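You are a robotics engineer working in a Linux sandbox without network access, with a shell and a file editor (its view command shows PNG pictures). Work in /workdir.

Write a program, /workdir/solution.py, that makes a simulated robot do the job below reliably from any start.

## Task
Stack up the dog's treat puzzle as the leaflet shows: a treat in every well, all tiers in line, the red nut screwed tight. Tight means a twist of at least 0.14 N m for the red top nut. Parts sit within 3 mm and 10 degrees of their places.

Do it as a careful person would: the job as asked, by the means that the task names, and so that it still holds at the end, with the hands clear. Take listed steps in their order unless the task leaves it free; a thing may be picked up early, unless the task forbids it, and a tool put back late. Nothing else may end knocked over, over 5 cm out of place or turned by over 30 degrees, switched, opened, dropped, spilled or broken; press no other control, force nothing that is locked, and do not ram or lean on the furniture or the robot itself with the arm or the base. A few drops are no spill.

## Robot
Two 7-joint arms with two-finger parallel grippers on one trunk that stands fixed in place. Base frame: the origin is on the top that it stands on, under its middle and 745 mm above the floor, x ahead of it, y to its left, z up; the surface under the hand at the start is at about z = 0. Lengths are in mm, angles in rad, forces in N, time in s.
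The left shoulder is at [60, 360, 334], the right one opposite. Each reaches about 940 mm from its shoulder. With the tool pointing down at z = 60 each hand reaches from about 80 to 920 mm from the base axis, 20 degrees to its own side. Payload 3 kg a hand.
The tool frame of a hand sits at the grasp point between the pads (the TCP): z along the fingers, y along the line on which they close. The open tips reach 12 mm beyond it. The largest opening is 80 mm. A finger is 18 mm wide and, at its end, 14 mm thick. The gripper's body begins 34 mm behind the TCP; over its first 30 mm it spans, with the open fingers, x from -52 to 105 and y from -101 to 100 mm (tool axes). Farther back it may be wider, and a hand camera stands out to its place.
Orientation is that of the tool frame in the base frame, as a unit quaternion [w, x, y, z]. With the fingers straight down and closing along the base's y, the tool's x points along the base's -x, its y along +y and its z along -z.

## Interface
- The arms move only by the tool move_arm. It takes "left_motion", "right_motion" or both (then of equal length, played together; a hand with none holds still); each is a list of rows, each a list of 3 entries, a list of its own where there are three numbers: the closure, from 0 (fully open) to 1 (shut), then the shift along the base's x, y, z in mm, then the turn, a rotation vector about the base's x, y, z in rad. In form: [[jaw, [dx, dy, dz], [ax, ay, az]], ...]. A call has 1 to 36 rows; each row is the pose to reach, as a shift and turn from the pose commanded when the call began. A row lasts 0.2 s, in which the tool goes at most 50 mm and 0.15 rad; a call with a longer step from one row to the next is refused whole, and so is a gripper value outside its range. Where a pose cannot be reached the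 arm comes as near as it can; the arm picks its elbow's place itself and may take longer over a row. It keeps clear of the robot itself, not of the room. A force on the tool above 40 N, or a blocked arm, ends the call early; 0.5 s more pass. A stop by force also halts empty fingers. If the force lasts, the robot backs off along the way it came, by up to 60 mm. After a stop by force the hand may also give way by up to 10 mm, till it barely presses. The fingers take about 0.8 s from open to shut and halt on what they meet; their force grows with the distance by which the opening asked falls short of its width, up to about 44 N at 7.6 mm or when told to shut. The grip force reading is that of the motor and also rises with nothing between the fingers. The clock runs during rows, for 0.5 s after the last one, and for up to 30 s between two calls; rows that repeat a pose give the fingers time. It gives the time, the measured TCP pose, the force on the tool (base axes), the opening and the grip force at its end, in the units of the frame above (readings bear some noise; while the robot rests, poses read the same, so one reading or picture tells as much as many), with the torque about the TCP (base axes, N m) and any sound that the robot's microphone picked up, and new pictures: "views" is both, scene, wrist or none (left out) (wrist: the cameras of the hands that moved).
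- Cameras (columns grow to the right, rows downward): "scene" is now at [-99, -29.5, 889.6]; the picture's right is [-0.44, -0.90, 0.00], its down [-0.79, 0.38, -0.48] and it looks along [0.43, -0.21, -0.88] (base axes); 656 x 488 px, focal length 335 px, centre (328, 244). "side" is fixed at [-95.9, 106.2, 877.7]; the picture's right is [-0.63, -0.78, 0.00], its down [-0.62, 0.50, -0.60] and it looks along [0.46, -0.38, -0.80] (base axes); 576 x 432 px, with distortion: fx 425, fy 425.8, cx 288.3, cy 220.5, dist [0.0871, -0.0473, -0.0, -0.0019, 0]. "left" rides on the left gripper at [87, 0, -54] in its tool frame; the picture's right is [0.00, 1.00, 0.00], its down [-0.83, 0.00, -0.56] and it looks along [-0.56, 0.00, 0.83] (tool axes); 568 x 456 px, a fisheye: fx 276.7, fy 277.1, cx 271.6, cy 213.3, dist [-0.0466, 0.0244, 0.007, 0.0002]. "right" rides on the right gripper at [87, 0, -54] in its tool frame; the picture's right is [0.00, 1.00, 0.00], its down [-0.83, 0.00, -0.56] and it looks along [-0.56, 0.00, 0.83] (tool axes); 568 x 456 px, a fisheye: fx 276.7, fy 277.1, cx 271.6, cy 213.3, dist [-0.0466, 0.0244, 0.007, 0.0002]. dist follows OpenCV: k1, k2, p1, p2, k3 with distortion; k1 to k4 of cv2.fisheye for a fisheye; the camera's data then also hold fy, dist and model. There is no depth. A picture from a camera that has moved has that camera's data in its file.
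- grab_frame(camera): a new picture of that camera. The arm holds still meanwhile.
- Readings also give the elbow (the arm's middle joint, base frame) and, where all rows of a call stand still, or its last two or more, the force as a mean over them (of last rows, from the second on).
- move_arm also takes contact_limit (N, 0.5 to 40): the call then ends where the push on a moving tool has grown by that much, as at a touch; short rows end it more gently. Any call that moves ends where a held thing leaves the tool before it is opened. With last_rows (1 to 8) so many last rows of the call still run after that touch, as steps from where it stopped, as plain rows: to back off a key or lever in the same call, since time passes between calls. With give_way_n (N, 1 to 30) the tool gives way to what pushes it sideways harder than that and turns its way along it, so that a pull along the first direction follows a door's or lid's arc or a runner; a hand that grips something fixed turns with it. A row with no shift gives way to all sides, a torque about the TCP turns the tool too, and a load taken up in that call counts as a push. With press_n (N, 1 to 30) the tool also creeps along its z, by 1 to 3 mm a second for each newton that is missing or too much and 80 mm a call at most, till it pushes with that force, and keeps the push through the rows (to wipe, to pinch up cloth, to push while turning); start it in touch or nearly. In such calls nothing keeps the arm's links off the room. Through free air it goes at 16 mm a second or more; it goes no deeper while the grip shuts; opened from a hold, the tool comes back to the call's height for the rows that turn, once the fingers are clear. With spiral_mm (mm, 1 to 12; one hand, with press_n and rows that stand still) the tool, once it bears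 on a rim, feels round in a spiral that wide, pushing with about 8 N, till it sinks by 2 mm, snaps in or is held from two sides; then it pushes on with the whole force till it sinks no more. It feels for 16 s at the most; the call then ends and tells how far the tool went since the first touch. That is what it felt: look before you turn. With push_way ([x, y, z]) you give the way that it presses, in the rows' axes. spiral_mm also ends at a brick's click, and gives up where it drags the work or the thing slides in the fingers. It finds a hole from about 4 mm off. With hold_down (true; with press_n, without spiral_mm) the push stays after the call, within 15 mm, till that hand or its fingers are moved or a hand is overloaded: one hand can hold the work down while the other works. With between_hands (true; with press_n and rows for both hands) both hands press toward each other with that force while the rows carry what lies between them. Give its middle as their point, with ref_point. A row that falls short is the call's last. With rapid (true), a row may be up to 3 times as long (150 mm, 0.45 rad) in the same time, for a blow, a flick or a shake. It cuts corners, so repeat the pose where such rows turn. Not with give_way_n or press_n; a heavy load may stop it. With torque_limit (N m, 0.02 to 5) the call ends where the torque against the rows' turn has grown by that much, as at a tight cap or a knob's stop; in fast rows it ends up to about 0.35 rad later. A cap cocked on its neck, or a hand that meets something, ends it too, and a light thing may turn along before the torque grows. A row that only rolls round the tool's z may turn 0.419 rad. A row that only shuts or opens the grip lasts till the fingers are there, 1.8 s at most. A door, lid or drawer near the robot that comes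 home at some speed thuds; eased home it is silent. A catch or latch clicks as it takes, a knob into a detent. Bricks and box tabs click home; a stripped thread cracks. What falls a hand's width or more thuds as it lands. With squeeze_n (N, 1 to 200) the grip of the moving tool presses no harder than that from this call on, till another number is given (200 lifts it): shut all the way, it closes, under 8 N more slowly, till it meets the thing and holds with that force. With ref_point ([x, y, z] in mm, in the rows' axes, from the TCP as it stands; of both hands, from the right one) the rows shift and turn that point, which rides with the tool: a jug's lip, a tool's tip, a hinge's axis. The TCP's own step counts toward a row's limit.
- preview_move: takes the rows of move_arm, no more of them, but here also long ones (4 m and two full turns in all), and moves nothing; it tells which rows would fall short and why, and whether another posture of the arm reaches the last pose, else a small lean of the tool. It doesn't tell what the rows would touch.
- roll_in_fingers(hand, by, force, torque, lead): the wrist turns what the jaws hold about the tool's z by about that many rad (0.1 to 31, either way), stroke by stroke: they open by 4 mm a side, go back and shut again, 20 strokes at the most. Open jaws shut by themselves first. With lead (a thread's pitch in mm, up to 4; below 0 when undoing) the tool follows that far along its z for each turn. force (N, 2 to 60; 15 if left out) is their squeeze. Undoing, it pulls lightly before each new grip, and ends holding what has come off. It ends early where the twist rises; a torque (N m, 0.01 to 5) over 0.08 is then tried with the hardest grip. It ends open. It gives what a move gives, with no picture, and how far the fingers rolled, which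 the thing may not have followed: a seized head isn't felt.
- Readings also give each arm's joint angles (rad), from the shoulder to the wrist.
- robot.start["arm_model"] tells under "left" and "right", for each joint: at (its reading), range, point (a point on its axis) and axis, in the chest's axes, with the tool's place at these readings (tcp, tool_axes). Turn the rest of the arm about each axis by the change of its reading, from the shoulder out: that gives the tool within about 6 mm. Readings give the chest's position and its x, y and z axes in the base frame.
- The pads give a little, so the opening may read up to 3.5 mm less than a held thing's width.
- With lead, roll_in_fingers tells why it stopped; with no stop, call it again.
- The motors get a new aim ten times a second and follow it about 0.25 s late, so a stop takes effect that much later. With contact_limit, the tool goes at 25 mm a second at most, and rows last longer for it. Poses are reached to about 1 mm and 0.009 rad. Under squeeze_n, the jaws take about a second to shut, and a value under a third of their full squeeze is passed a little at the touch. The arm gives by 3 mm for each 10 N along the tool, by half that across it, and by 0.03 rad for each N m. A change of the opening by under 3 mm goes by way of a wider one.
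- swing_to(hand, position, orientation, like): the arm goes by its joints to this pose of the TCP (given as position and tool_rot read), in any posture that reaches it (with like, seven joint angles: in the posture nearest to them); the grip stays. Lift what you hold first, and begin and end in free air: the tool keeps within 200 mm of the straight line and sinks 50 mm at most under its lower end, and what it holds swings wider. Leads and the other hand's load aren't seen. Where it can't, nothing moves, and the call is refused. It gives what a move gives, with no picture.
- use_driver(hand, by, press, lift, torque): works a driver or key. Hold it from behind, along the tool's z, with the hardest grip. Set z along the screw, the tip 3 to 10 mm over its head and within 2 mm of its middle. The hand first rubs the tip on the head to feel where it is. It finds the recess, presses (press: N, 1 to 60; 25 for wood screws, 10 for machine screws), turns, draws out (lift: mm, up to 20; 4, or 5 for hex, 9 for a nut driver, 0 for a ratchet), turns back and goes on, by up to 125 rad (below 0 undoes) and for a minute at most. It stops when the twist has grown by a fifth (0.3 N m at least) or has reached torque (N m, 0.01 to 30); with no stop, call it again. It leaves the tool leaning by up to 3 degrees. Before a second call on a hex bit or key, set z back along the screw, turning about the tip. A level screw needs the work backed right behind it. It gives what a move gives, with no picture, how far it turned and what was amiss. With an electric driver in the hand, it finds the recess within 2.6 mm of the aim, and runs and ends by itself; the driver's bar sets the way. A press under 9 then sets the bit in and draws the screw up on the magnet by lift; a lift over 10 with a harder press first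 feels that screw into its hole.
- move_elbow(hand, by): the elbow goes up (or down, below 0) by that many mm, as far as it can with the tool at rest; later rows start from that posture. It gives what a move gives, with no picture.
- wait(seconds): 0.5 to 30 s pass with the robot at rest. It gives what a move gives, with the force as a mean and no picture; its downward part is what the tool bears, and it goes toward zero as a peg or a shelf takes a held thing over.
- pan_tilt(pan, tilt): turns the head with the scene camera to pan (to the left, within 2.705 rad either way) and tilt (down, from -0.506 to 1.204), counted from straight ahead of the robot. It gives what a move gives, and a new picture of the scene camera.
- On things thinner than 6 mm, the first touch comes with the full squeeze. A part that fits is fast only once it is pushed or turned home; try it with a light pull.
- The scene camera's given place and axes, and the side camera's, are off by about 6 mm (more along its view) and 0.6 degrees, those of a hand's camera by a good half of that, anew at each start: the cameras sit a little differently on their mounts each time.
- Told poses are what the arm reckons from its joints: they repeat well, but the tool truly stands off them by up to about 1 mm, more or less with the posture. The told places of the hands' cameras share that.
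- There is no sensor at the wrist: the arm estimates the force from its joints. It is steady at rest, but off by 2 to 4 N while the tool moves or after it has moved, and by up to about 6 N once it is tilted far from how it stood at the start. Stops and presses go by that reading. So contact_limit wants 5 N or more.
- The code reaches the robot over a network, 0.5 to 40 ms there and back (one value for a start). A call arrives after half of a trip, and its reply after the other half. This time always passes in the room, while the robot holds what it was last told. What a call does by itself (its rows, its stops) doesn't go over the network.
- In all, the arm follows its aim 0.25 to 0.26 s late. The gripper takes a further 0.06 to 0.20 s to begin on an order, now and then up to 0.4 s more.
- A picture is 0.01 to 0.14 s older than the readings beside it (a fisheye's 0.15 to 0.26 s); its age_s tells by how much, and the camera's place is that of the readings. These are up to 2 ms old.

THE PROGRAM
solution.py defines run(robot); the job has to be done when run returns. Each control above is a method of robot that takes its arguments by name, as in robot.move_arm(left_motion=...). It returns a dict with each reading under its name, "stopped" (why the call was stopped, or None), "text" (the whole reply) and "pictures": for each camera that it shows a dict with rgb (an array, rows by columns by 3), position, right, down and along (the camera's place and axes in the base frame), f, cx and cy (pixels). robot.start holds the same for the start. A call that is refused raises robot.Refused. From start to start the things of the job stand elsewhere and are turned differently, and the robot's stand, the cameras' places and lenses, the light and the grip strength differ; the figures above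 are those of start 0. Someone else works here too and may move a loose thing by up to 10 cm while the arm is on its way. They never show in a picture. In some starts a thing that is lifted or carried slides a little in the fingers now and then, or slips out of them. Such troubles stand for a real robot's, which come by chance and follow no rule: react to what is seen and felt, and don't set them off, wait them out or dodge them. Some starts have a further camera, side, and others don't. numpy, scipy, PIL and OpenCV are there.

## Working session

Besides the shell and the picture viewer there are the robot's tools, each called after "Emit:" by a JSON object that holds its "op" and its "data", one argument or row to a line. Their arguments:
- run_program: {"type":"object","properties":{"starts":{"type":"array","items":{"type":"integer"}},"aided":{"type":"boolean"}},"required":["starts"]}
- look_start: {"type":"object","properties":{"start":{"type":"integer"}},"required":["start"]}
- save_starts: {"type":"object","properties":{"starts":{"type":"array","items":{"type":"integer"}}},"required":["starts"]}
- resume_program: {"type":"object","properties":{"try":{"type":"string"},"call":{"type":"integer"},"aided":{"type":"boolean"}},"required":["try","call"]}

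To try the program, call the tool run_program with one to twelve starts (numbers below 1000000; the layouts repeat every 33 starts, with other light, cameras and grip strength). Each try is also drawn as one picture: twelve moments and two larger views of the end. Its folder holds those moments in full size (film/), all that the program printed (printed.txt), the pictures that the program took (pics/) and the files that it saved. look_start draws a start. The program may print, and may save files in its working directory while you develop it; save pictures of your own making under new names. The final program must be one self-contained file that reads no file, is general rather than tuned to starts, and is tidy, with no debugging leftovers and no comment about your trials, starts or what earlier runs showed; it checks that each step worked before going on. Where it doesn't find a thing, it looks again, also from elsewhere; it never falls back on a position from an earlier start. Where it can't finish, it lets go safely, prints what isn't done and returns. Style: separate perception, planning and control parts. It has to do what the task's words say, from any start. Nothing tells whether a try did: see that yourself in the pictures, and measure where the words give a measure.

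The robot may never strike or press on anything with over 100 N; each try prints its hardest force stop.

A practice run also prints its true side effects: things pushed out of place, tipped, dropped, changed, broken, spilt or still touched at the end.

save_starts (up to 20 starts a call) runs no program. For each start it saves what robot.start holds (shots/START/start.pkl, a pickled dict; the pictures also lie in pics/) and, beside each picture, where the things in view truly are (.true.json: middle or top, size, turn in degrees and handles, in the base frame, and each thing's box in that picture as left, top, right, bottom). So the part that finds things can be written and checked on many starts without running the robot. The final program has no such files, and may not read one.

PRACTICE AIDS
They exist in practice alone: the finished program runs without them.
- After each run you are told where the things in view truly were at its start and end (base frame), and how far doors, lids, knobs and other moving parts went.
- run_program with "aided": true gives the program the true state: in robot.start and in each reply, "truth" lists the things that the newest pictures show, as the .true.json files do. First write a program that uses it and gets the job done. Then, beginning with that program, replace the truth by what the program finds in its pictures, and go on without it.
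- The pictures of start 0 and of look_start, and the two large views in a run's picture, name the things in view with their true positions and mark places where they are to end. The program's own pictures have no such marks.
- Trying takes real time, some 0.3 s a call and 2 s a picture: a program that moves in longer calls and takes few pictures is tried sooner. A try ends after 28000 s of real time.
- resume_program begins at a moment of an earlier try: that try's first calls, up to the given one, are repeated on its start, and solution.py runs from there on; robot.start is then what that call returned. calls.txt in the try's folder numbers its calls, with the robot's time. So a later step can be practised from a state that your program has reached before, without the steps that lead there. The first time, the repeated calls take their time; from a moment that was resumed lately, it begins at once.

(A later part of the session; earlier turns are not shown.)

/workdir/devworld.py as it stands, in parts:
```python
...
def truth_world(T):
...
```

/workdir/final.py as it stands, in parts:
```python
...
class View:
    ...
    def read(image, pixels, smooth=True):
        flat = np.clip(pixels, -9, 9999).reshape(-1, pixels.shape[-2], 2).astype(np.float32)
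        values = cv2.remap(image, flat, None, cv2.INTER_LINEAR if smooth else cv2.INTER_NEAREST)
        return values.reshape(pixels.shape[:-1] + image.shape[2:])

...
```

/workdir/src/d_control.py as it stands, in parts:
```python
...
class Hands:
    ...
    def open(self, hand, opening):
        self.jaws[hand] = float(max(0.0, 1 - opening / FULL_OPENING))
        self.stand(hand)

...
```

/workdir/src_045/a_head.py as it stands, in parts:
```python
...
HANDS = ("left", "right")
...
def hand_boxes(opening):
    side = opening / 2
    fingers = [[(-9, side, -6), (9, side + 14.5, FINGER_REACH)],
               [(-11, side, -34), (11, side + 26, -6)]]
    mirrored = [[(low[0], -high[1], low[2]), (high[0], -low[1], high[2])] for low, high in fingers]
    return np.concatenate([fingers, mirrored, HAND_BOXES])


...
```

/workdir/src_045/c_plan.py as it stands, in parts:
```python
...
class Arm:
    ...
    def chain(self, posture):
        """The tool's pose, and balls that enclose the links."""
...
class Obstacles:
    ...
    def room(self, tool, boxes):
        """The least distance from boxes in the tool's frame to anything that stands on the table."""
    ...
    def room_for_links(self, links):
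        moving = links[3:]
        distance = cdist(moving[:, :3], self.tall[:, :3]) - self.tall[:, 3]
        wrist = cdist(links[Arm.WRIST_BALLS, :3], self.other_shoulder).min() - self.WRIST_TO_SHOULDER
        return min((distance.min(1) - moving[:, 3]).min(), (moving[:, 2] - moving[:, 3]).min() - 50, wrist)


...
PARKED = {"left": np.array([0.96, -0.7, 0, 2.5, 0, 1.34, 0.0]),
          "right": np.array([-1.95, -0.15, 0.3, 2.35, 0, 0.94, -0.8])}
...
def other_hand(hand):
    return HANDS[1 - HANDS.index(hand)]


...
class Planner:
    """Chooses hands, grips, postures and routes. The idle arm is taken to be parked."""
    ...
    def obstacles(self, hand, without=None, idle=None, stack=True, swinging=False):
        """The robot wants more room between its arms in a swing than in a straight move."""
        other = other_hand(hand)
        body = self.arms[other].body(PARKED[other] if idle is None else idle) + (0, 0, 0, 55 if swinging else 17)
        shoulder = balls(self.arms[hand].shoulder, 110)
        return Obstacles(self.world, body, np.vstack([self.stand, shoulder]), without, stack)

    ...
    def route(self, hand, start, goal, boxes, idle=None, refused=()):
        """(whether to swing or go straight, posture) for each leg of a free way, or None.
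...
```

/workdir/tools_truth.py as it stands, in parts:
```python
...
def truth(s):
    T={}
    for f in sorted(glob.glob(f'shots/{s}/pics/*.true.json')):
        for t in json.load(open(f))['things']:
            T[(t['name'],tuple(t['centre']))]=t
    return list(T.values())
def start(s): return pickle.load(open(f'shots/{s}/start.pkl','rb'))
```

Emit:
{"op": "run_program", "data": {
  "starts": [125,126,127,128,129,130,131,132,133,134,135,136]
}}

```text
start 125: the program ran to its end; ended at 79 s after 7 calls; force stops 0; side effects: none; picture: runs/045_start125/film.png
truly, at the start (base frame, mm): teal puzzle tier middle [506.0, -493.0, 21.0], turned -119.0 degrees; orange puzzle tier middle [391.0, -47.0, 21.0], turned 145.0 degrees; purple puzzle tier middle [255.0, -7.0, 21.0], turned -135.0 degrees; yellow puzzle cover middle [558.0, -233.0, 17.0], turned -43.0 degrees; round dog treat middle [128.0, -33.0, 12.0], turned -136.0 degrees; round dog treat middle [281.0, -146.0, 18.0], turned 39.0 degrees; round dog treat middle [150.0, -214.0, 8.0], turned 90.0 degrees; round dog treat middle [549.0, -348.0, 18.0], turned -60.0 degrees; round dog treat middle [77.0, -146.0, 12.0], turned 136.0 degrees; round dog treat middle [691.0, -425.0, 8.0], turned -38.0 degrees; round dog treat middle [168.0, -76.0, 18.0], turned -91.0 degrees; round dog treat middle [393.0, -486.0, 8.0], turned -175.0 degrees; red top nut middle [207.0, 38.0, 18.0], turned -29.0 degrees; puzzle leaflet middle [639.0, -71.0, 133.0], turned -47.0 degrees; puzzle base middle [357.0, -265.0, 74.0], turned -45.0 degrees; white toy board middle [400.0, -223.0, 5.0], turned -45.0 degrees
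truly, at the end (base frame, mm): teal puzzle tier middle [506.0, -493.0, 21.0], turned -119.0 degrees; orange puzzle tier middle [391.0, -47.0, 21.0], turned 145.0 degrees; purple puzzle tier middle [255.0, -7.0, 21.0], turned -135.0 degrees; yellow puzzle cover middle [558.0, -233.0, 17.0], turned -43.0 degrees; round dog treat middle [128.0, -33.0, 12.0], turned -136.0 degrees; round dog treat middle [281.0, -146.0, 18.0], turned 39.0 degrees; round dog treat middle [150.0, -214.0, 8.0], turned 90.0 degrees; round dog treat middle [549.0, -348.0, 18.0], turned -60.0 degrees; round dog treat middle [77.0, -146.0, 12.0], turned 136.0 degrees; round dog treat middle [691.0, -425.0, 8.0], turned -38.0 degrees; round dog treat middle [168.0, -76.0, 18.0], turned -91.0 degrees; round dog treat middle [393.0, -486.0, 8.0], turned -175.0 degrees; red top nut middle [207.0, 38.0, 18.0], turned -29.0 degrees
Giving up: the board with the puzzle's base was not found
Not done: the treat is not in its place; the treat is not in its place; the teal tier is not in its place; the treat is not in its place; the treat is not in its place; the orange tier is not in its place; the treat is not in its place; the treat is not in its place; the purple tier is not in its place; the treat is not in its place; the treat is not in its place; the yellow cover is not in its place; the red nut is not in its place

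start 126: the program ran to its end; ended at 29 s after 10 calls; force stops 0; side effects: none; picture: runs/045_start126/film.png
truly, at the start (base frame, mm): teal puzzle tier middle [636.0, -405.0, 21.0], turned -44.0 degrees; orange puzzle tier middle [346.0, 33.0, 21.0], turned -137.0 degrees; purple puzzle tier middle [188.0, 22.0, 18.0], turned -144.0 degrees; yellow puzzle cover middle [493.0, -548.0, 16.0], turned -136.0 degrees; round dog treat middle [558.0, -207.0, 18.0], turned -54.0 degrees; round dog treat middle [284.0, -318.0, 18.0], turned 89.0 degrees; round dog treat middle [257.0, -383.0, 8.0], turned 42.0 degrees; round dog treat middle [636.0, -324.0, 18.0], turned 40.0 degrees; round dog treat middle [344.0, -384.0, 18.0], turned -122.0 degrees; round dog treat middle [424.0, -105.0, 18.0], turned -171.0 degrees; round dog treat middle [120.0, -84.0, 18.0], turned -88.0 degrees; round dog treat middle [527.0, -237.0, 18.0], turned -133.0 degrees; red top nut middle [482.0, -176.0, 21.0], turned 65.0 degrees; puzzle leaflet middle [629.0, -64.0, 133.0], turned -45.0 degrees; white toy board middle [400.0, -223.0, 5.0], turned -45.0 degrees; puzzle base middle [357.0, -265.0, 74.0], turned -45.0 degrees
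truly, at the end (base frame, mm): teal puzzle tier middle [636.0, -405.0, 21.0], turned -44.0 degrees; orange puzzle tier middle [346.0, 33.0, 21.0], turned -137.0 degrees; purple puzzle tier middle [188.0, 22.0, 18.0], turned -144.0 degrees; yellow puzzle cover middle [493.0, -548.0, 16.0], turned -136.0 degrees; round dog treat middle [558.0, -207.0, 18.0], turned -54.0 degrees; round dog treat middle [284.0, -318.0, 18.0], turned 89.0 degrees; round dog treat middle [257.0, -383.0, 8.0], turned 42.0 degrees; round dog treat middle [636.0, -324.0, 18.0], turned 40.0 degrees; round dog treat middle [344.0, -384.0, 18.0], turned -122.0 degrees; round dog treat middle [424.0, -105.0, 18.0], turned -171.0 degrees; round dog treat middle [120.0, -84.0, 18.0], turned -88.0 degrees; round dog treat middle [527.0, -237.0, 18.0], turned -133.0 degrees; red top nut middle [482.0, -176.0, 21.0], turned 65.0 degrees; puzzle base middle [357.0, -265.0, 74.0], turned -45.0 degrees; white toy board middle [400.0, -223.0, 5.0], turned -45.0 degrees; puzzle leaflet middle [629.0, -64.0, 133.0], turned -45.0 degrees
the right arm finds no way to its goal
Trying again: the right arm finds no way to its goal
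Trying again: the right arm finds no way to its goal
Trying again: the right arm finds no way to its goal
Trying again: the right arm finds no way to its goal
Trying again: the right arm finds no way to its goal
Trying again: the right arm finds no way to its goal
Trying again: the right arm finds no way to its goal
Giving up: no try succeeded
Trying again: the right arm finds no way to its goal
Trying again: the right arm finds no way to its goal
Trying again: the right arm finds no way to its goal
Trying again: the right arm finds no way to its goal
Trying again: the right arm finds no way to its goal
Trying again: the right arm finds no way to its goal
Trying again: the right arm finds no way to its goal
Trying again: the right arm finds no way to its goal
Trying again: the right arm finds no way to its goal
Trying again: the right arm finds no way to its goal
Trying again: the right arm finds no way to its goal
Trying again: the right arm finds no way to its goal
Trying again: the right arm finds no way to its goal
Trying again: the right arm finds no way to its goal
Trying again: the right arm finds no way to its goal
Trying again: the right arm finds no way to its goal
Trying again: the right arm finds no way to its goal
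Trying again: the right arm finds no way to its goal
Trying again: the right arm finds no way to its goal
Trying again: the right arm finds no way to its goal
Trying again: the right arm finds no way to its goal
Trying again: the right arm finds no way to its goal
Trying again: the right arm finds no way to its goal
Trying again: the right arm finds no way to its goal
Trying again: the right arm finds no way to its goal
Trying again: the right arm finds no way to its goal
Trying again: the right arm finds no way to its goal
Trying again: the right arm finds no way to its goal
Trying again: the right arm finds no way to its goal
Trying again: the right arm finds no way to its goal
The hands could not be taken away.
Not done: the treat is not in its place; the treat is not in its place; the teal tier is not in its place; the treat is not in its place; the treat is not in its place; the orange tier is not in its place; the treat is not in its place; the treat is not in its place; the purple tier is not in its place; the treat is not in its place; the treat is not in its place; the yellow cover is not in its place; the red nut is not in its place

start 127: the program ran to its end; ended at 89 s after 7 calls; force stops 0; side effects: none; picture: runs/045_start127/film.png
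truly, at the start (base frame, mm): teal puzzle tier middle [408.0, -522.0, 11.0], turned -55.0 degrees; orange puzzle tier middle [318.0, -71.0, 21.0], turned -135.0 degrees; purple puzzle tier middle [230.0, 11.0, 21.0], turned 38.0 degrees; yellow puzzle cover middle [552.0, -304.0, 17.0], turned -135.0 degrees; round dog treat middle [106.0, -58.0, 12.0], turned 47.0 degrees; round dog treat middle [597.0, -509.0, 8.0], turned 22.0 degrees; round dog treat middle [248.0, -325.0, 8.0], turned -134.0 degrees; round dog treat middle [213.0, -281.0, 8.0], turned 89.0 degrees; round dog treat middle [81.0, -209.0, 8.0], turned 65.0 degrees; round dog treat middle [523.0, -511.0, 18.0], turned -24.0 degrees; round dog treat middle [289.0, -348.0, 8.0], turned 48.0 degrees; round dog treat middle [546.0, -168.0, 18.0], turned -153.0 degrees; red top nut middle [389.0, -158.0, 21.0], turned 178.0 degrees; puzzle leaflet middle [650.0, -77.0, 133.0], turned -44.0 degrees; puzzle base middle [357.0, -265.0, 74.0], turned -45.0 degrees; white toy board middle [400.0, -223.0, 5.0], turned -45.0 degrees
truly, at the end (base frame, mm): teal puzzle tier middle [408.0, -522.0, 11.0], turned -55.0 degrees; orange puzzle tier middle [318.0, -71.0, 21.0], turned -135.0 degrees; purple puzzle tier middle [230.0, 11.0, 21.0], turned 38.0 degrees; yellow puzzle cover middle [552.0, -304.0, 17.0], turned -135.0 degrees; round dog treat middle [106.0, -58.0, 12.0], turned 47.0 degrees; round dog treat middle [597.0, -509.0, 8.0], turned 22.0 degrees; round dog treat middle [248.0, -325.0, 8.0], turned -134.0 degrees; round dog treat middle [213.0, -281.0, 8.0], turned 89.0 degrees; round dog treat middle [81.0, -209.0, 8.0], turned 65.0 degrees; round dog treat middle [523.0, -511.0,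 18.0], turned -24.0 degrees; round dog treat middle [289.0, -348.0, 8.0], turned 48.0 degrees; round dog treat middle [546.0, -168.0, 18.0], turned -153.0 degrees; red top nut middle [389.0, -158.0, 21.0], turned 178.0 degrees
Giving up: the board with the puzzle's base was not found
Not done: the treat is not in its place; the treat is not in its place; the teal tier is not in its place; the treat is not in its place; the treat is not in its place; the orange tier is not in its place; the treat is not in its place; the treat is not in its place; the purple tier is not in its place; the treat is not in its place; the treat is not in its place; the yellow cover is not in its place; the red nut is not in its place

start 128: the program ran to its end; ended at 16 s after 10 calls; force stops 0; side effects: none; picture: runs/045_start128/film.png
truly, at the start (base frame, mm): teal puzzle tier middle [545.0, -438.0, 21.0], turned -135.0 degrees; orange puzzle tier middle [248.0, -141.0, 21.0], turned -135.0 degrees; purple puzzle tier middle [197.0, -37.0, 21.0], turned -109.0 degrees; yellow puzzle cover middle [481.0, -375.0, 17.0], turned -135.0 degrees; round dog treat middle [277.0, -490.0, 8.0], turned -54.0 degrees; round dog treat middle [434.0, -600.0, 18.0], turned -91.0 degrees; round dog treat middle [222.0, -481.0, 8.0], turned 160.0 degrees; round dog treat middle [235.0, -445.0, 12.0], turned 138.0 degrees; round dog treat middle [301.0, -194.0, 18.0], turned 65.0 degrees; round dog treat middle [565.0, -542.0, 8.0], turned -43.0 degrees; round dog treat middle [11.0, -180.0, 18.0], turned 90.0 degrees; round dog treat middle [434.0, -250.0, 18.0], turned -131.0 degrees; red top nut middle [494.0, -271.0, 21.0], turned 69.0 degrees; puzzle leaflet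 middle [572.0, -145.0, 133.0], turned -46.0 degrees; puzzle base middle [286.0, -336.0, 74.0], turned -45.0 degrees; white toy board middle [329.0, -293.0, 5.0], turned -45.0 degrees
truly, at the end (base frame, mm): teal puzzle tier middle [545.0, -438.0, 21.0], turned -135.0 degrees; orange puzzle tier middle [248.0, -141.0, 21.0], turned -135.0 degrees; purple puzzle tier middle [197.0, -37.0, 21.0], turned -109.0 degrees; yellow puzzle cover middle [481.0, -375.0, 17.0], turned -135.0 degrees; round dog treat middle [277.0, -490.0, 8.0], turned -54.0 degrees; round dog treat middle [434.0, -600.0, 18.0], turned -91.0 degrees; round dog treat middle [222.0, -481.0, 8.0], turned 160.0 degrees; round dog treat middle [235.0, -445.0, 12.0], turned 138.0 degrees; round dog treat middle [301.0, -194.0, 18.0], turned 65.0 degrees; round dog treat middle [565.0, -542.0, 8.0], turned -43.0 degrees; round dog treat middle [11.0, -180.0, 18.0], turned 90.0 degrees; round dog treat middle [434.0, -250.0, 18.0], turned -131.0 degrees; red top nut middle [494.0, -271.0, 21.0], turned 69.0 degrees; white toy board middle [329.0, -293.0, 5.0], turned -45.0 degrees; puzzle base middle [286.0, -336.0, 74.0], turned -45.0 degrees; puzzle leaflet middle [572.0, -145.0, 133.0], turned -46.0 degrees
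the right arm finds no way to its goal
Trying again: the right arm finds no way to its goal
Trying again: the right arm finds no way to its goal
Trying again: the right arm finds no way to its goal
Trying again: the right arm finds no way to its goal
Trying again: the right arm finds no way to its goal
Trying again: the right arm finds no way to its goal
Trying again: the right arm finds no way to its goal
Giving up: no try succeeded
Trying again: the right arm finds no way to its goal
Trying again: the right arm finds no way to its goal
Trying again: the right arm finds no way to its goal
Trying again: the right arm finds no way to its goal
Trying again: the right arm finds no way to its goal
Trying again: the right arm finds no way to its goal
Trying again: the right arm finds no way to its goal
Trying again: the right arm finds no way to its goal
Trying again: the right arm finds no way to its goal
Trying again: the right arm finds no way to its goal
Trying again: the right arm finds no way to its goal
Trying again: the right arm finds no way to its goal
Trying again: the right arm finds no way to its goal
Trying again: the right arm finds no way to its goal
Trying again: the right arm finds no way to its goal
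Trying again: the right arm finds no way to its goal
Trying again: the right arm finds no way to its goal
Trying again: the right arm finds no way to its goal
Trying again: the right arm finds no way to its goal
Trying again: the right arm finds no way to its goal
Trying again: the right arm finds no way to its goal
Trying again: the right arm finds no way to its goal
Trying again: the right arm finds no way to its goal
Trying again: the right arm finds no way to its goal
Trying again: the right arm finds no way to its goal
Trying again: the right arm finds no way to its goal
Trying again: the right arm finds no way to its goal
Trying again: the right arm finds no way to its goal
Trying again: the right arm finds no way to its goal
Trying again: the right arm finds no way to its goal
The hands could not be taken away.
Not done: the treat is not in its place; the treat is not in its place; the teal tier is not in its place; the treat is not in its place; the treat is not in its place; the orange tier is not in its place; the treat is not in its place; the treat is not in its place; the purple tier is not in its place; the treat is not in its place; the treat is not in its place; the yellow cover is not in its place; the red nut is not in its place

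start 129: the program ran to its end; ended at 80 s after 6 calls; force stops 0; side effects: none; picture: runs/045_start129/film.png
truly, at the start (base frame, mm): teal puzzle tier middle [529.0, -488.0, 21.0], turned -119.0 degrees; orange puzzle tier middle [318.0, -71.0, 21.0], turned -135.0 degrees; purple puzzle tier middle [217.0, 41.0, 20.0], turned 146.0 degrees; yellow puzzle cover middle [541.0, -242.0, 17.0], turned 103.0 degrees; round dog treat middle [224.0, -146.0, 18.0], turned -21.0 degrees; round dog treat middle [230.0, -204.0, 18.0], turned 54.0 degrees; round dog treat middle [245.0, -365.0, 8.0], turned -120.0 degrees; round dog treat middle [432.0, -429.0, 18.0], turned -173.0 degrees; round dog treat middle [383.0, -102.0, 18.0], turned 172.0 degrees; round dog treat middle [200.0, -293.0, 8.0], turned -178.0 degrees; round dog treat middle [188.0, -48.0, 18.0], turned 71.0 degrees; round dog treat middle [412.0, -483.0, 8.0], turned -51.0 degrees; red top nut middle [407.0, -160.0, 21.0], turned -5.0 degrees; puzzle leaflet middle [640.0, -72.0, 133.0], turned -47.0 degrees; puzzle base middle [357.0, -265.0, 74.0], turned -45.0 degrees; white toy board middle [400.0, -223.0, 5.0], turned -45.0 degrees
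truly, at the end (base frame, mm): teal puzzle tier middle [529.0, -488.0, 21.0], turned -119.0 degrees; orange puzzle tier middle [318.0, -71.0, 21.0], turned -135.0 degrees; purple puzzle tier middle [217.0, 41.0, 20.0], turned 146.0 degrees; yellow puzzle cover middle [541.0, -242.0, 17.0], turned 103.0 degrees; round dog treat middle [224.0, -146.0, 18.0], turned -21.0 degrees; round dog treat middle [230.0, -204.0, 18.0], turned 54.0 degrees; round dog treat middle [245.0, -365.0, 8.0], turned -120.0 degrees; round dog treat middle [432.0, -429.0, 18.0], turned -173.0 degrees; round dog treat middle [383.0, -102.0, 18.0], turned 172.0 degrees; round dog treat middle [200.0, -293.0, 8.0], turned -178.0 degrees; round dog treat middle [188.0, -48.0, 18.0], turned 71.0 degrees; round dog treat middle [412.0, -483.0, 8.0], turned -51.0 degrees; red top nut middle [407.0, -160.0, 21.0], turned -5.0 degrees; puzzle base middle [357.0, -265.0, 74.0], turned -45.0 degrees; white toy board middle [400.0, -223.0, 5.0], turned -45.0 degrees
Giving up: the board with the puzzle's base was not found
Trying again: the right arm finds no way to its goal
Trying again: the right arm finds no way to its goal
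Trying again: the right arm finds no way to its goal
Trying again: the right arm finds no way to its goal
Trying again: the right arm finds no way to its goal
Trying again: the right arm finds no way to its goal
Trying again: the right arm finds no way to its goal
Trying again: the right arm finds no way to its goal
Trying again: the right arm finds no way to its goal
Trying again: the right arm finds no way to its goal
Trying again: the right arm finds no way to its goal
Trying again: the right arm finds no way to its goal
Trying again: the right arm finds no way to its goal
Trying again: the right arm finds no way to its goal
Trying again: the right arm finds no way to its goal
Trying again: the right arm finds no way to its goal
Trying again: the right arm finds no way to its goal
Trying again: the right arm finds no way to its goal
Trying again: the right arm finds no way to its goal
Trying again: the right arm finds no way to its goal
Trying again: the right arm finds no way to its goal
Trying again: the right arm finds no way to its goal
Trying again: the right arm finds no way to its goal
Trying again: the right arm finds no way to its goal
Trying again: the right arm finds no way to its goal
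Trying again: the right arm finds no way to its goal
Trying again: the right arm finds no way to its goal
Trying again: the right arm finds no way to its goal
Trying again: the right arm finds no way to its goal
Trying again: the right arm finds no way to its goal
The hands could not be taken away.
Not done: the treat is not in its place; the treat is not in its place; the teal tier is not in its place; the treat is not in its place; the treat is not in its place; the orange tier is not in its place; the treat is not in its place; the treat is not in its place; the purple tier is not in its place; the treat is not in its place; the treat is not in its place; the yellow cover is not in its place; the red nut is not in its place

start 130: the program ran to its end; ended at 91 s after 7 calls; force stops 0; side effects: none; picture: runs/045_start130/film.png
truly, at the start (base frame, mm): teal puzzle tier middle [567.0, -510.0, 20.0], turned 170.0 degrees; orange puzzle tier middle [318.0, -71.0, 21.0], turned -135.0 degrees; purple puzzle tier middle [236.0, 20.0, 21.0], turned 180.0 degrees; yellow puzzle cover middle [575.0, -227.0, 17.0], turned -53.0 degrees; round dog treat middle [514.0, -281.0, 18.0], turned 5.0 degrees; round dog treat middle [380.0, -150.0, 18.0], turned -59.0 degrees; round dog treat middle [235.0, -355.0, 8.0], turned -68.0 degrees; round dog treat middle [388.0, -420.0, 18.0], turned -125.0 degrees; round dog treat middle [323.0, -384.0, 12.0], turned -46.0 degrees; round dog treat middle [563.0, -339.0, 18.0], turned -51.0 degrees; round dog treat middle [219.0, -182.0, 18.0], turned -119.0 degrees; round dog treat middle [493.0, -351.0, 18.0], turned 167.0 degrees; red top nut middle [418.0, -112.0, 21.0], turned -7.0 degrees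; puzzle leaflet middle [629.0, -64.0, 133.0], turned -45.0 degrees; puzzle base middle [357.0, -265.0, 74.0], turned -45.0 degrees; white toy board middle [400.0, -223.0, 5.0], turned -45.0 degrees
truly, at the end (base frame, mm): teal puzzle tier middle [567.0, -510.0, 20.0], turned 170.0 degrees; orange puzzle tier middle [318.0, -71.0, 21.0], turned -135.0 degrees; purple puzzle tier middle [236.0, 20.0, 21.0], turned 180.0 degrees; yellow puzzle cover middle [575.0, -227.0, 17.0], turned -53.0 degrees; round dog treat middle [514.0, -281.0, 18.0], turned 5.0 degrees; round dog treat middle [380.0, -150.0, 18.0], turned -59.0 degrees; round dog treat middle [235.0, -355.0, 8.0], turned -68.0 degrees; round dog treat middle [388.0, -420.0, 18.0], turned -125.0 degrees; round dog treat middle [323.0, -384.0, 12.0], turned -46.0 degrees; round dog treat middle [563.0, -339.0, 18.0], turned -51.0 degrees; round dog treat middle [219.0, -182.0, 18.0], turned -119.0 degrees; round dog treat middle [493.0, -351.0, 18.0], turned 167.0 degrees; red top nut middle [418.0, -112.0, 21.0], turned -7.0 degrees
Giving up: the board with the puzzle's base was not found
Not done: the treat is not in its place; the treat is not in its place; the teal tier is not in its place; the treat is not in its place; the treat is not in its place; the orange tier is not in its place; the treat is not in its place; the treat is not in its place; the purple tier is not in its place; the treat is not in its place; the treat is not in its place; the yellow cover is not in its place; the red nut is not in its place

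start 131: the program ran to its end; ended at 83 s after 7 calls; force stops 0; side effects: none; picture: runs/045_start131/film.png
truly, at the start (base frame, mm): teal puzzle tier middle [661.0, -385.0, 21.0], turned 122.0 degrees; orange puzzle tier middle [212.0, -339.0, 16.0], turned -136.0 degrees; purple puzzle tier middle [203.0, -80.0, 21.0], turned 29.0 degrees; yellow puzzle cover middle [552.0, -304.0, 17.0], turned -135.0 degrees; round dog treat middle [456.0, -153.0, 18.0], turned 112.0 degrees; round dog treat middle [466.0, -548.0, 8.0], turned 149.0 degrees; round dog treat middle [478.0, -194.0, 18.0], turned -52.0 degrees; round dog treat middle [540.0, -533.0, 13.0], turned -90.0 degrees; round dog treat middle [141.0, -224.0, 8.0], turned -28.0 degrees; round dog treat middle [621.0, -491.0, 8.0], turned 165.0 degrees; round dog treat middle [359.0, -16.0, 18.0], turned -151.0 degrees; round dog treat middle [403.0, -472.0, 12.0], turned -39.0 degrees; red top nut middle [424.0, -67.0, 21.0], turned 103.0 degrees; puzzle leaflet middle [629.0, -64.0, 133.0], turned -45.0 degrees; white toy board middle [400.0, -223.0, 5.0], turned -45.0 degrees; puzzle base middle [357.0, -265.0, 74.0], turned -45.0 degrees
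truly, at the end (base frame, mm): teal puzzle tier middle [661.0, -385.0, 21.0], turned 122.0 degrees; orange puzzle tier middle [212.0, -339.0, 16.0], turned -136.0 degrees; purple puzzle tier middle [203.0, -80.0, 21.0], turned 29.0 degrees; yellow puzzle cover middle [552.0, -304.0, 17.0], turned -135.0 degrees; round dog treat middle [456.0, -153.0, 18.0], turned 112.0 degrees; round dog treat middle [466.0, -548.0, 8.0], turned 149.0 degrees; round dog treat middle [478.0, -194.0, 18.0], turned -52.0 degrees; round dog treat middle [540.0, -533.0, 13.0], turned -90.0 degrees; round dog treat middle [141.0, -224.0, 8.0], turned -28.0 degrees; round dog treat middle [621.0, -491.0, 8.0], turned 165.0 degrees; round dog treat middle [359.0, -16.0, 18.0], turned -151.0 degrees; round dog treat middle [403.0, -472.0, 12.0], turned -39.0 degrees; red top nut middle [424.0, -67.0, 21.0], turned 103.0 degrees
Giving up: the board with the puzzle's base was not found
Not done: the treat is not in its place; the treat is not in its place; the teal tier is not in its place; the treat is not in its place; the treat is not in its place; the orange tier is not in its place; the treat is not in its place; the treat is not in its place; the purple tier is not in its place; the treat is not in its place; the treat is not in its place; the yellow cover is not in its place; the red nut is not in its place

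start 132: the program ran to its end; ended at 96 s after 7 calls; force stops 0; side effects: none; picture: runs/045_start132/film.png
truly, at the start (base frame, mm): teal puzzle tier middle [665.0, -424.0, 19.0], turned -49.0 degrees; orange puzzle tier middle [318.0, -71.0, 21.0], turned -135.0 degrees; purple puzzle tier middle [255.0, -7.0, 21.0], turned -135.0 degrees; yellow puzzle cover middle [544.0, -247.0, 17.0], turned 130.0 degrees; round dog treat middle [109.0, -230.0, 8.0], turned 94.0 degrees; round dog treat middle [204.0, -180.0, 18.0], turned -38.0 degrees; round dog treat middle [329.0, -431.0, 8.0], turned -3.0 degrees; round dog treat middle [549.0, -537.0, 8.0], turned -50.0 degrees; round dog treat middle [98.0, -61.0, 8.0], turned -103.0 degrees; round dog treat middle [520.0, -353.0, 18.0], turned -95.0 degrees; round dog treat middle [203.0, 71.0, 8.0], turned -164.0 degrees; round dog treat middle [386.0, -509.0, 8.0], turned 159.0 degrees; red top nut middle [417.0, -137.0, 21.0], turned -88.0 degrees; puzzle leaflet middle [639.0, -68.0, 133.0], turned -45.0 degrees; white toy board middle [400.0, -223.0, 5.0], turned -45.0 degrees; puzzle base middle [357.0, -265.0, 74.0], turned -45.0 degrees
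truly, at the end (base frame, mm): teal puzzle tier middle [665.0, -424.0, 19.0], turned -49.0 degrees; orange puzzle tier middle [318.0, -71.0, 21.0], turned -135.0 degrees; purple puzzle tier middle [255.0, -7.0, 21.0], turned -135.0 degrees; yellow puzzle cover middle [544.0, -247.0, 17.0], turned 130.0 degrees; round dog treat middle [109.0, -230.0, 8.0], turned 94.0 degrees; round dog treat middle [204.0, -180.0, 18.0], turned -38.0 degrees; round dog treat middle [329.0, -431.0, 8.0], turned -3.0 degrees; round dog treat middle [549.0, -537.0, 8.0], turned -50.0 degrees; round dog treat middle [98.0, -61.0, 8.0], turned -103.0 degrees; round dog treat middle [520.0, -353.0, 18.0], turned -95.0 degrees; round dog treat middle [203.0, 71.0, 8.0], turned -164.0 degrees; round dog treat middle [386.0, -509.0, 8.0], turned 159.0 degrees; red top nut middle [417.0, -137.0, 21.0], turned -88.0 degrees
Giving up: the board with the puzzle's base was not found
Not done: the treat is not in its place; the treat is not in its place; the teal tier is not in its place; the treat is not in its place; the treat is not in its place; the orange tier is not in its place; the treat is not in its place; the treat is not in its place; the purple tier is not in its place; the treat is not in its place; the treat is not in its place; the yellow cover is not in its place; the red nut is not in its place

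start 133: the program ran to its end; ended at 87 s after 7 calls; force stops 0; side effects: none; picture: runs/045_start133/film.png
truly, at the start (base frame, mm): teal puzzle tier middle [663.0, -447.0, 16.0], turned 63.0 degrees; orange puzzle tier middle [269.0, 38.0, 21.0], turned -57.0 degrees; purple puzzle tier middle [151.0, 25.0, 17.0], turned -43.0 degrees; yellow puzzle cover middle [522.0, -352.0, 17.0], turned 47.0 degrees; round dog treat middle [480.0, -264.0, 18.0], turned 22.0 degrees; round dog treat middle [371.0, -129.0, 18.0], turned -120.0 degrees; round dog treat middle [185.0, -272.0, 8.0], turned -134.0 degrees; round dog treat middle [663.0, -327.0, 18.0], turned -25.0 degrees; round dog treat middle [99.0, -214.0, 8.0], turned -37.0 degrees; round dog treat middle [499.0, -217.0, 18.0], turned -54.0 degrees; round dog treat middle [474.0, -93.0, 18.0], turned 172.0 degrees; round dog treat middle [511.0, -156.0, 18.0], turned 143.0 degrees; red top nut middle [403.0, -460.0, 18.0], turned 133.0 degrees; puzzle leaflet middle [661.0, -90.0, 133.0], turned -46.0 degrees; white toy board middle [400.0, -223.0, 5.0], turned -45.0 degrees; puzzle base middle [357.0, -265.0, 74.0], turned -45.0 degrees
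truly, at the end (base frame, mm): teal puzzle tier middle [663.0, -447.0, 16.0], turned 63.0 degrees; orange puzzle tier middle [269.0, 38.0, 21.0], turned -57.0 degrees; purple puzzle tier middle [151.0, 25.0, 17.0], turned -43.0 degrees; yellow puzzle cover middle [522.0, -352.0, 17.0], turned 47.0 degrees; round dog treat middle [480.0, -264.0, 18.0], turned 22.0 degrees; round dog treat middle [371.0, -129.0, 18.0], turned -120.0 degrees; round dog treat middle [185.0, -272.0, 8.0], turned -134.0 degrees; round dog treat middle [663.0, -327.0, 18.0], turned -25.0 degrees; round dog treat middle [99.0, -214.0, 8.0], turned -37.0 degrees; round dog treat middle [499.0, -217.0, 18.0], turned -54.0 degrees; round dog treat middle [474.0, -93.0, 18.0], turned 172.0 degrees; round dog treat middle [511.0, -156.0, 18.0], turned 143.0 degrees; red top nut middle [403.0, -460.0, 18.0], turned 133.0 degrees
Giving up: the board with the puzzle's base was not found
Not done: the treat is not in its place; the treat is not in its place; the teal tier is not in its place; the treat is not in its place; the treat is not in its place; the orange tier is not in its place; the treat is not in its place; the treat is not in its place; the purple tier is not in its place; the treat is not in its place; the treat is not in its place; the yellow cover is not in its place; the red nut is not in its place

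start 134: the program ran to its end; ended at 88 s after 7 calls; force stops 0; side effects: none; picture: runs/045_start134/film.png
truly, at the start (base frame, mm): teal puzzle tier middle [615.0, -368.0, 21.0], turned -135.0 degrees; orange puzzle tier middle [318.0, -71.0, 21.0], turned -135.0 degrees; purple puzzle tier middle [255.0, -7.0, 21.0], turned -135.0 degrees; yellow puzzle cover middle [653.0, -453.0, 12.0], turned -142.0 degrees; round dog treat middle [91.0, -192.0, 8.0], turned 25.0 degrees; round dog treat middle [421.0, -528.0, 8.0], turned -167.0 degrees; round dog treat middle [172.0, 42.0, 8.0], turned 40.0 degrees; round dog treat middle [374.0, -459.0, 8.0], turned 139.0 degrees; round dog treat middle [271.0, -351.0, 8.0], turned -44.0 degrees; round dog treat middle [421.0, -133.0, 18.0], turned -146.0 degrees; round dog treat middle [216.0, 57.0, 12.0], turned -129.0 degrees; round dog treat middle [554.0, -293.0, 18.0], turned 115.0 degrees; red top nut middle [200.0, -274.0, 11.0], turned -112.0 degrees; puzzle leaflet middle [629.0, -64.0, 133.0], turned -45.0 degrees; white toy board middle [400.0, -223.0, 5.0], turned -45.0 degrees; puzzle base middle [357.0, -265.0, 74.0], turned -45.0 degrees
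truly, at the end (base frame, mm): teal puzzle tier middle [615.0, -368.0, 21.0], turned -135.0 degrees; orange puzzle tier middle [318.0, -71.0, 21.0], turned -135.0 degrees; purple puzzle tier middle [255.0, -7.0, 21.0], turned -135.0 degrees; yellow puzzle cover middle [653.0, -453.0, 12.0], turned -142.0 degrees; round dog treat middle [91.0, -192.0, 8.0], turned 25.0 degrees; round dog treat middle [421.0, -528.0, 8.0], turned -167.0 degrees; round dog treat middle [172.0, 42.0, 8.0], turned 40.0 degrees; round dog treat middle [374.0, -459.0, 8.0], turned 139.0 degrees; round dog treat middle [271.0, -351.0, 8.0], turned -44.0 degrees; round dog treat middle [421.0, -133.0, 18.0], turned -146.0 degrees; round dog treat middle [216.0, 57.0, 12.0], turned -129.0 degrees; round dog treat middle [554.0, -293.0, 18.0], turned 115.0 degrees; red top nut middle [200.0, -274.0, 11.0], turned -112.0 degrees
Giving up: the board with the puzzle's base was not found
Not done: the treat is not in its place; the treat is not in its place; the teal tier is not in its place; the treat is not in its place; the treat is not in its place; the orange tier is not in its place; the treat is not in its place; the treat is not in its place; the purple tier is not in its place; the treat is not in its place; the treat is not in its place; the yellow cover is not in its place; the red nut is not in its place

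start 135: the program ran to its end; ended at 26 s after 9 calls; force stops 0; side effects: none; picture: runs/045_start135/film.png
truly, at the start (base frame, mm): teal puzzle tier middle [680.0, -409.0, 19.0], turned 121.0 degrees; orange puzzle tier middle [318.0, -71.0, 21.0], turned -135.0 degrees; purple puzzle tier middle [196.0, 50.0, 18.0], turned 3.0 degrees; yellow puzzle cover middle [552.0, -304.0, 17.0], turned -135.0 degrees; round dog treat middle [278.0, -381.0, 8.0], turned -44.0 degrees; round dog treat middle [501.0, -412.0, 18.0], turned 33.0 degrees; round dog treat middle [414.0, -95.0, 18.0], turned -175.0 degrees; round dog treat middle [464.0, -215.0, 18.0], turned 48.0 degrees; round dog treat middle [97.0, -72.0, 12.0], turned 69.0 degrees; round dog treat middle [495.0, -182.0, 18.0], turned -107.0 degrees; round dog treat middle [449.0, -160.0, 18.0], turned 48.0 degrees; round dog treat middle [445.0, -505.0, 12.0], turned -30.0 degrees; red top nut middle [471.0, -112.0, 21.0], turned 139.0 degrees; puzzle leaflet middle [635.0, -63.0, 133.0], turned -45.0 degrees; puzzle base middle [357.0, -265.0, 74.0], turned -45.0 degrees; white toy board middle [400.0, -223.0, 5.0], turned -45.0 degrees
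truly, at the end (base frame, mm): teal puzzle tier middle [680.0, -409.0, 19.0], turned 121.0 degrees; orange puzzle tier middle [318.0, -71.0, 21.0], turned -135.0 degrees; purple puzzle tier middle [196.0, 50.0, 18.0], turned 3.0 degrees; yellow puzzle cover middle [552.0, -304.0, 17.0], turned -135.0 degrees; round dog treat middle [278.0, -381.0, 8.0], turned -44.0 degrees; round dog treat middle [501.0, -412.0, 18.0], turned 33.0 degrees; round dog treat middle [414.0, -95.0, 18.0], turned -175.0 degrees; round dog treat middle [464.0, -215.0, 18.0], turned 48.0 degrees; round dog treat middle [97.0, -72.0, 12.0], turned 69.0 degrees; round dog treat middle [495.0, -182.0, 18.0], turned -107.0 degrees; round dog treat middle [449.0, -160.0, 18.0], turned 48.0 degrees; round dog treat middle [445.0, -505.0, 12.0], turned -30.0 degrees; red top nut middle [471.0, -112.0, 21.0], turned 139.0 degrees; white toy board middle [400.0, -223.0, 5.0], turned -45.0 degrees; puzzle base middle [357.0, -265.0, 74.0], turned -45.0 degrees; puzzle leaflet middle [635.0, -63.0, 133.0], turned -45.0 degrees
the right arm finds no way to its goal
Trying again: the right arm finds no way to its goal
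Trying again: the right arm finds no way to its goal
Trying again: the right arm finds no way to its goal
Trying again: the right arm finds no way to its goal
Trying again: the right arm finds no way to its goal
Trying again: the right arm finds no way to its goal
Trying again: the right arm finds no way to its goal
Giving up: no try succeeded
Trying again: the right arm finds no way to its goal
Trying again: the right arm finds no way to its goal
Trying again: the right arm finds no way to its goal
Trying again: the right arm finds no way to its goal
Trying again: the right arm finds no way to its goal
Trying again: the right arm finds no way to its goal
Trying again: the right arm finds no way to its goal
Trying again: the right arm finds no way to its goal
Trying again: the right arm finds no way to its goal
Trying again: the right arm finds no way to its goal
Trying again: the right arm finds no way to its goal
Trying again: the right arm finds no way to its goal
Trying again: the right arm finds no way to its goal
Trying again: the right arm finds no way to its goal
Trying again: the right arm finds no way to its goal
Trying again: the right arm finds no way to its goal
Trying again: the right arm finds no way to its goal
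Trying again: the right arm finds no way to its goal
Trying again: the right arm finds no way to its goal
Trying again: the right arm finds no way to its goal
Trying again: the right arm finds no way to its goal
Trying again: the right arm finds no way to its goal
Trying again: the right arm finds no way to its goal
Trying again: the right arm finds no way to its goal
Trying again: the right arm finds no way to its goal
Trying again: the right arm finds no way to its goal
Trying again: the right arm finds no way to its goal
Trying again: the right arm finds no way to its goal
Trying again: the right arm finds no way to its goal
Trying again: the right arm finds no way to its goal
The hands could not be taken away.
Not done: the treat is not in its place; the treat is not in its place; the teal tier is not in its place; the treat is not in its place; the treat is not in its place; the orange tier is not in its place; the treat is not in its place; the treat is not in its place; the purple tier is not in its place; the treat is not in its place; the treat is not in its place; the yellow cover is not in its place; the red nut is not in its place

start 136: the program ran to its end; ended at 16 s after 9 calls; force stops 0; side effects: none; picture: runs/045_start136/film.png
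truly, at the start (base frame, mm): teal puzzle tier middle [654.0, -460.0, 16.0], turned 27.0 degrees; orange puzzle tier middle [325.0, 11.0, 21.0], turned -37.0 degrees; purple puzzle tier middle [204.0, -55.0, 21.0], turned -141.0 degrees; yellow puzzle cover middle [552.0, -304.0, 17.0], turned -135.0 degrees; round dog treat middle [263.0, -354.0, 8.0], turned 90.0 degrees; round dog treat middle [166.0, -274.0, 8.0], turned 178.0 degrees; round dog treat middle [206.0, 80.0, 8.0], turned -4.0 degrees; round dog treat middle [378.0, -462.0, 8.0], turned -117.0 degrees; round dog treat middle [419.0, -186.0, 18.0], turned 114.0 degrees; round dog treat middle [537.0, -510.0, 18.0], turned -16.0 degrees; round dog treat middle [71.0, -170.0, 8.0], turned -38.0 degrees; round dog treat middle [500.0, -182.0, 18.0], turned -111.0 degrees; red top nut middle [386.0, -109.0, 21.0], turned 0.0 degrees; puzzle leaflet middle [629.0, -64.0, 133.0], turned -45.0 degrees; white toy board middle [400.0, -223.0, 5.0], turned -45.0 degrees; puzzle base middle [357.0, -265.0, 74.0], turned -45.0 degrees
truly, at the end (base frame, mm): teal puzzle tier middle [654.0, -460.0, 16.0], turned 27.0 degrees; orange puzzle tier middle [325.0, 11.0, 21.0], turned -37.0 degrees; purple puzzle tier middle [204.0, -55.0, 21.0], turned -141.0 degrees; yellow puzzle cover middle [552.0, -304.0, 17.0], turned -135.0 degrees; round dog treat middle [263.0, -354.0, 8.0], turned 90.0 degrees; round dog treat middle [166.0, -274.0, 8.0], turned 178.0 degrees; round dog treat middle [206.0, 80.0, 8.0], turned -4.0 degrees; round dog treat middle [378.0, -462.0, 8.0], turned -117.0 degrees; round dog treat middle [419.0, -186.0, 18.0], turned 114.0 degrees; round dog treat middle [537.0, -510.0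, 18.0], turned -16.0 degrees; round dog treat middle [71.0, -170.0, 8.0], turned -38.0 degrees; round dog treat middle [500.0, -182.0, 18.0], turned -111.0 degrees; red top nut middle [386.0, -109.0, 21.0], turned 0.0 degrees; white toy board middle [400.0, -223.0, 5.0], turned -45.0 degrees; puzzle base middle [357.0, -265.0, 74.0], turned -45.0 degrees; puzzle leaflet middle [629.0, -64.0, 133.0], turned -45.0 degrees
the right arm finds no way to its goal
Trying again: the right arm finds no way to its goal
Trying again: the right arm finds no way to its goal
Trying again: the right arm finds no way to its goal
Trying again: the right arm finds no way to its goal
Trying again: the right arm finds no way to its goal
Trying again: the right arm finds no way to its goal
Trying again: the right arm finds no way to its goal
Giving up: no try succeeded
Trying again: the right arm finds no way to its goal
Trying again: the right arm finds no way to its goal
Trying again: the right arm finds no way to its goal
Trying again: the right arm finds no way to its goal
Trying again: the right arm finds no way to its goal
Trying again: the right arm finds no way to its goal
Trying again: the right arm finds no way to its goal
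Trying again: the right arm finds no way to its goal
Trying again: the right arm finds no way to its goal
Trying again: the right arm finds no way to its goal
Trying again: the right arm finds no way to its goal
Trying again: the right arm finds no way to its goal
Trying again: the right arm finds no way to its goal
Trying again: the right arm finds no way to its goal
Trying again: the right arm finds no way to its goal
Trying again: the right arm finds no way to its goal
Trying again: the right arm finds no way to its goal
Trying again: the right arm finds no way to its goal
Trying again: the right arm finds no way to its goal
Trying again: the right arm finds no way to its goal
Trying again: the right arm finds no way to its goal
Trying again: the right arm finds no way to its goal
Trying again: the right arm finds no way to its goal
Trying again: the right arm finds no way to its goal
Trying again: the right arm finds no way to its goal
Trying again: the right arm finds no way to its goal
Trying again: the right arm finds no way to its goal
Trying again: the right arm finds no way to its goal
Trying again: the right arm finds no way to its goal
Trying again: the right arm finds no way to its goal
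The hands could not be taken away.
Not done: the treat is not in its place; the treat is not in its place; the teal tier is not in its place; the treat is not in its place; the treat is not in its place; the orange tier is not in its place; the treat is not in its place; the treat is not in its place; the purple tier is not in its place; the treat is not in its place; the treat is not in its place; the yellow cover is not in its place; the red nut is not in its place
```

```bash
cd /workdir; cat > y13.py <<'EOF'
import sys,time,pickle,numpy as np
S=sys.argv[1]
for f in (S+'/a_head.py',S+'/c_plan.py','devworld.py'): exec(compile(open(f).read(),f,'exec'))
from tools_truth import truth,start
np.set_printoptions(precision=1,suppress=True,linewidth=200)
for s in (26,27,29,0,4):
    st=start(s); w=truth_world(truth(s)); P=Planner(st,w)
    q={h:np.array(st[h+'_joint angles']) for h in HANDS}
    for h in HANDS:
        o=other_hand(h); arm=P.arms[h]; B=hand_boxes(80); wide=P.obstacles(h,idle=q[o],swinging=True)
        out=[]
        for name,p in (('start',q[h]),('parked',PARKED[h])):
            T,L=arm.chain(p); d=cdist(L[3:,:3],wide.tall[:,:3])-wide.tall[:,3]-L[3:,3:]
            k=d.min(1).argmin()
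            out.append(f'{name} room {wide.room(T,B):.0f} links {wide.room_for_links(L):.0f} ball {k+3} vs {wide.tall[d[k].argmin()]}')
        print(s,h,*out,'route',P.route(h,q[h],PARKED[h],B,q[o]) is not None)
EOF
python3 y13.py src; python3 y13.py src_035; cat runs/045_start126/calls.txt runs/045_start125/calls.txt
```

```text
26 left start room 35 links 42 ball 3 vs [ 60.1 360.  333.9 110. ] parked room 35 links 42 ball 3 vs [ 60.1 360.  333.9 110. ] route True
26 right start room 35 links 42 ball 3 vs [  60.1 -360.   333.9  110. ] parked room 35 links 42 ball 3 vs [  60.1 -360.   333.9  110. ] route True
27 left start room 35 links 42 ball 3 vs [ 60.1 360.1 333.9 110. ] parked room 35 links 42 ball 3 vs [ 60.1 360.1 333.9 110. ] route True
27 right start room 35 links 42 ball 3 vs [  60.1 -359.9  333.9  110. ] parked room 35 links 42 ball 3 vs [  60.1 -359.9  333.9  110. ] route True
29 left start room 7 links -4 ball 9 vs [558.8 148.9 490.   80. ] parked room 35 links 42 ball 3 vs [ 59.9 360.1 334.  110. ] route True
29 right start room 35 links 42 ball 3 vs [  59.9 -359.9  334.   110. ] parked room 35 links 42 ball 3 vs [  59.9 -359.9  334.   110. ] route True
0 left start room 35 links 42 ball 3 vs [ 59.9 360.  334.  110. ] parked room 35 links 42 ball 3 vs [ 59.9 360.  334.  110. ] route True
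0 right start room 35 links 42 ball 3 vs [  59.9 -360.   334.   110. ] parked room 35 links 42 ball 3 vs [  59.9 -360.   334.   110. ] route True
4 left start room 35 links 42 ball 3 vs [ 60. 360. 334. 110.] parked room 35 links 42 ball 3 vs [ 60. 360. 334. 110.] route True
4 right start room 35 links 42 ball 3 vs [  60. -360.  334.  110.] parked room 35 links 42 ball 3 vs [  60. -360.  334.  110.] route True
26 left start room 35 links 42 ball 3 vs [ 60.1 360.  333.9 110. ] parked room 35 links 42 ball 3 vs [ 60.1 360.  333.9 110. ] route True
26 right start room 35 links 42 ball 3 vs [  60.1 -360.   333.9  110. ] parked room 35 links 42 ball 3 vs [  60.1 -360.   333.9  110. ] route True
27 left start room 35 links 42 ball 3 vs [ 60.1 360.1 333.9 110. ] parked room 35 links 42 ball 3 vs [ 60.1 360.1 333.9 110. ] route True
27 right start room 35 links 42 ball 3 vs [  60.1 -359.9  333.9  110. ] parked room 35 links 42 ball 3 vs [  60.1 -359.9  333.9  110. ] route True
29 left start room 7 links 12 ball 8 vs [534.4 194.1 480.   80. ] parked room 35 links 42 ball 3 vs [ 59.9 360.1 334.  110. ] route True
29 right start room 35 links 42 ball 3 vs [  59.9 -359.9  334.   110. ] parked room 35 links 42 ball 3 vs [  59.9 -359.9  334.   110. ] route True
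0 left start room 35 links 42 ball 3 vs [ 59.9 360.  334.  110. ] parked room 35 links 42 ball 3 vs [ 59.9 360.  334.  110. ] route True
0 right start room 35 links 42 ball 3 vs [  59.9 -360.   334.   110. ] parked room 35 links 42 ball 3 vs [  59.9 -360.   334.   110. ] route True
4 left start room 35 links 42 ball 3 vs [ 60. 360. 334. 110.] parked room 35 links 42 ball 3 vs [ 60. 360. 334. 110.] route True
4 right start room 35 links 42 ball 3 vs [  60. -360.  334.  110.] parked room 35 links 42 ball 3 vs [  60. -360.  334.  110.] route True
1 3.8 s swing_to
2 18.9 s pan_tilt
3 21.7 s move_arm
4 22.7 s move_arm
5 25.1 s swing_to
6 26.1 s wait
7 26.1 s grab_frame
8 28.4 s swing_to
9 29.5 s wait
10 29.5 s grab_frame
1 3.2 s swing_to
2 15.1 s pan_tilt
3 29.4 s pan_tilt
4 44.8 s pan_tilt
5 60.0 s pan_tilt
6 74.0 s pan_tilt
7 78.8 s swing_to
```

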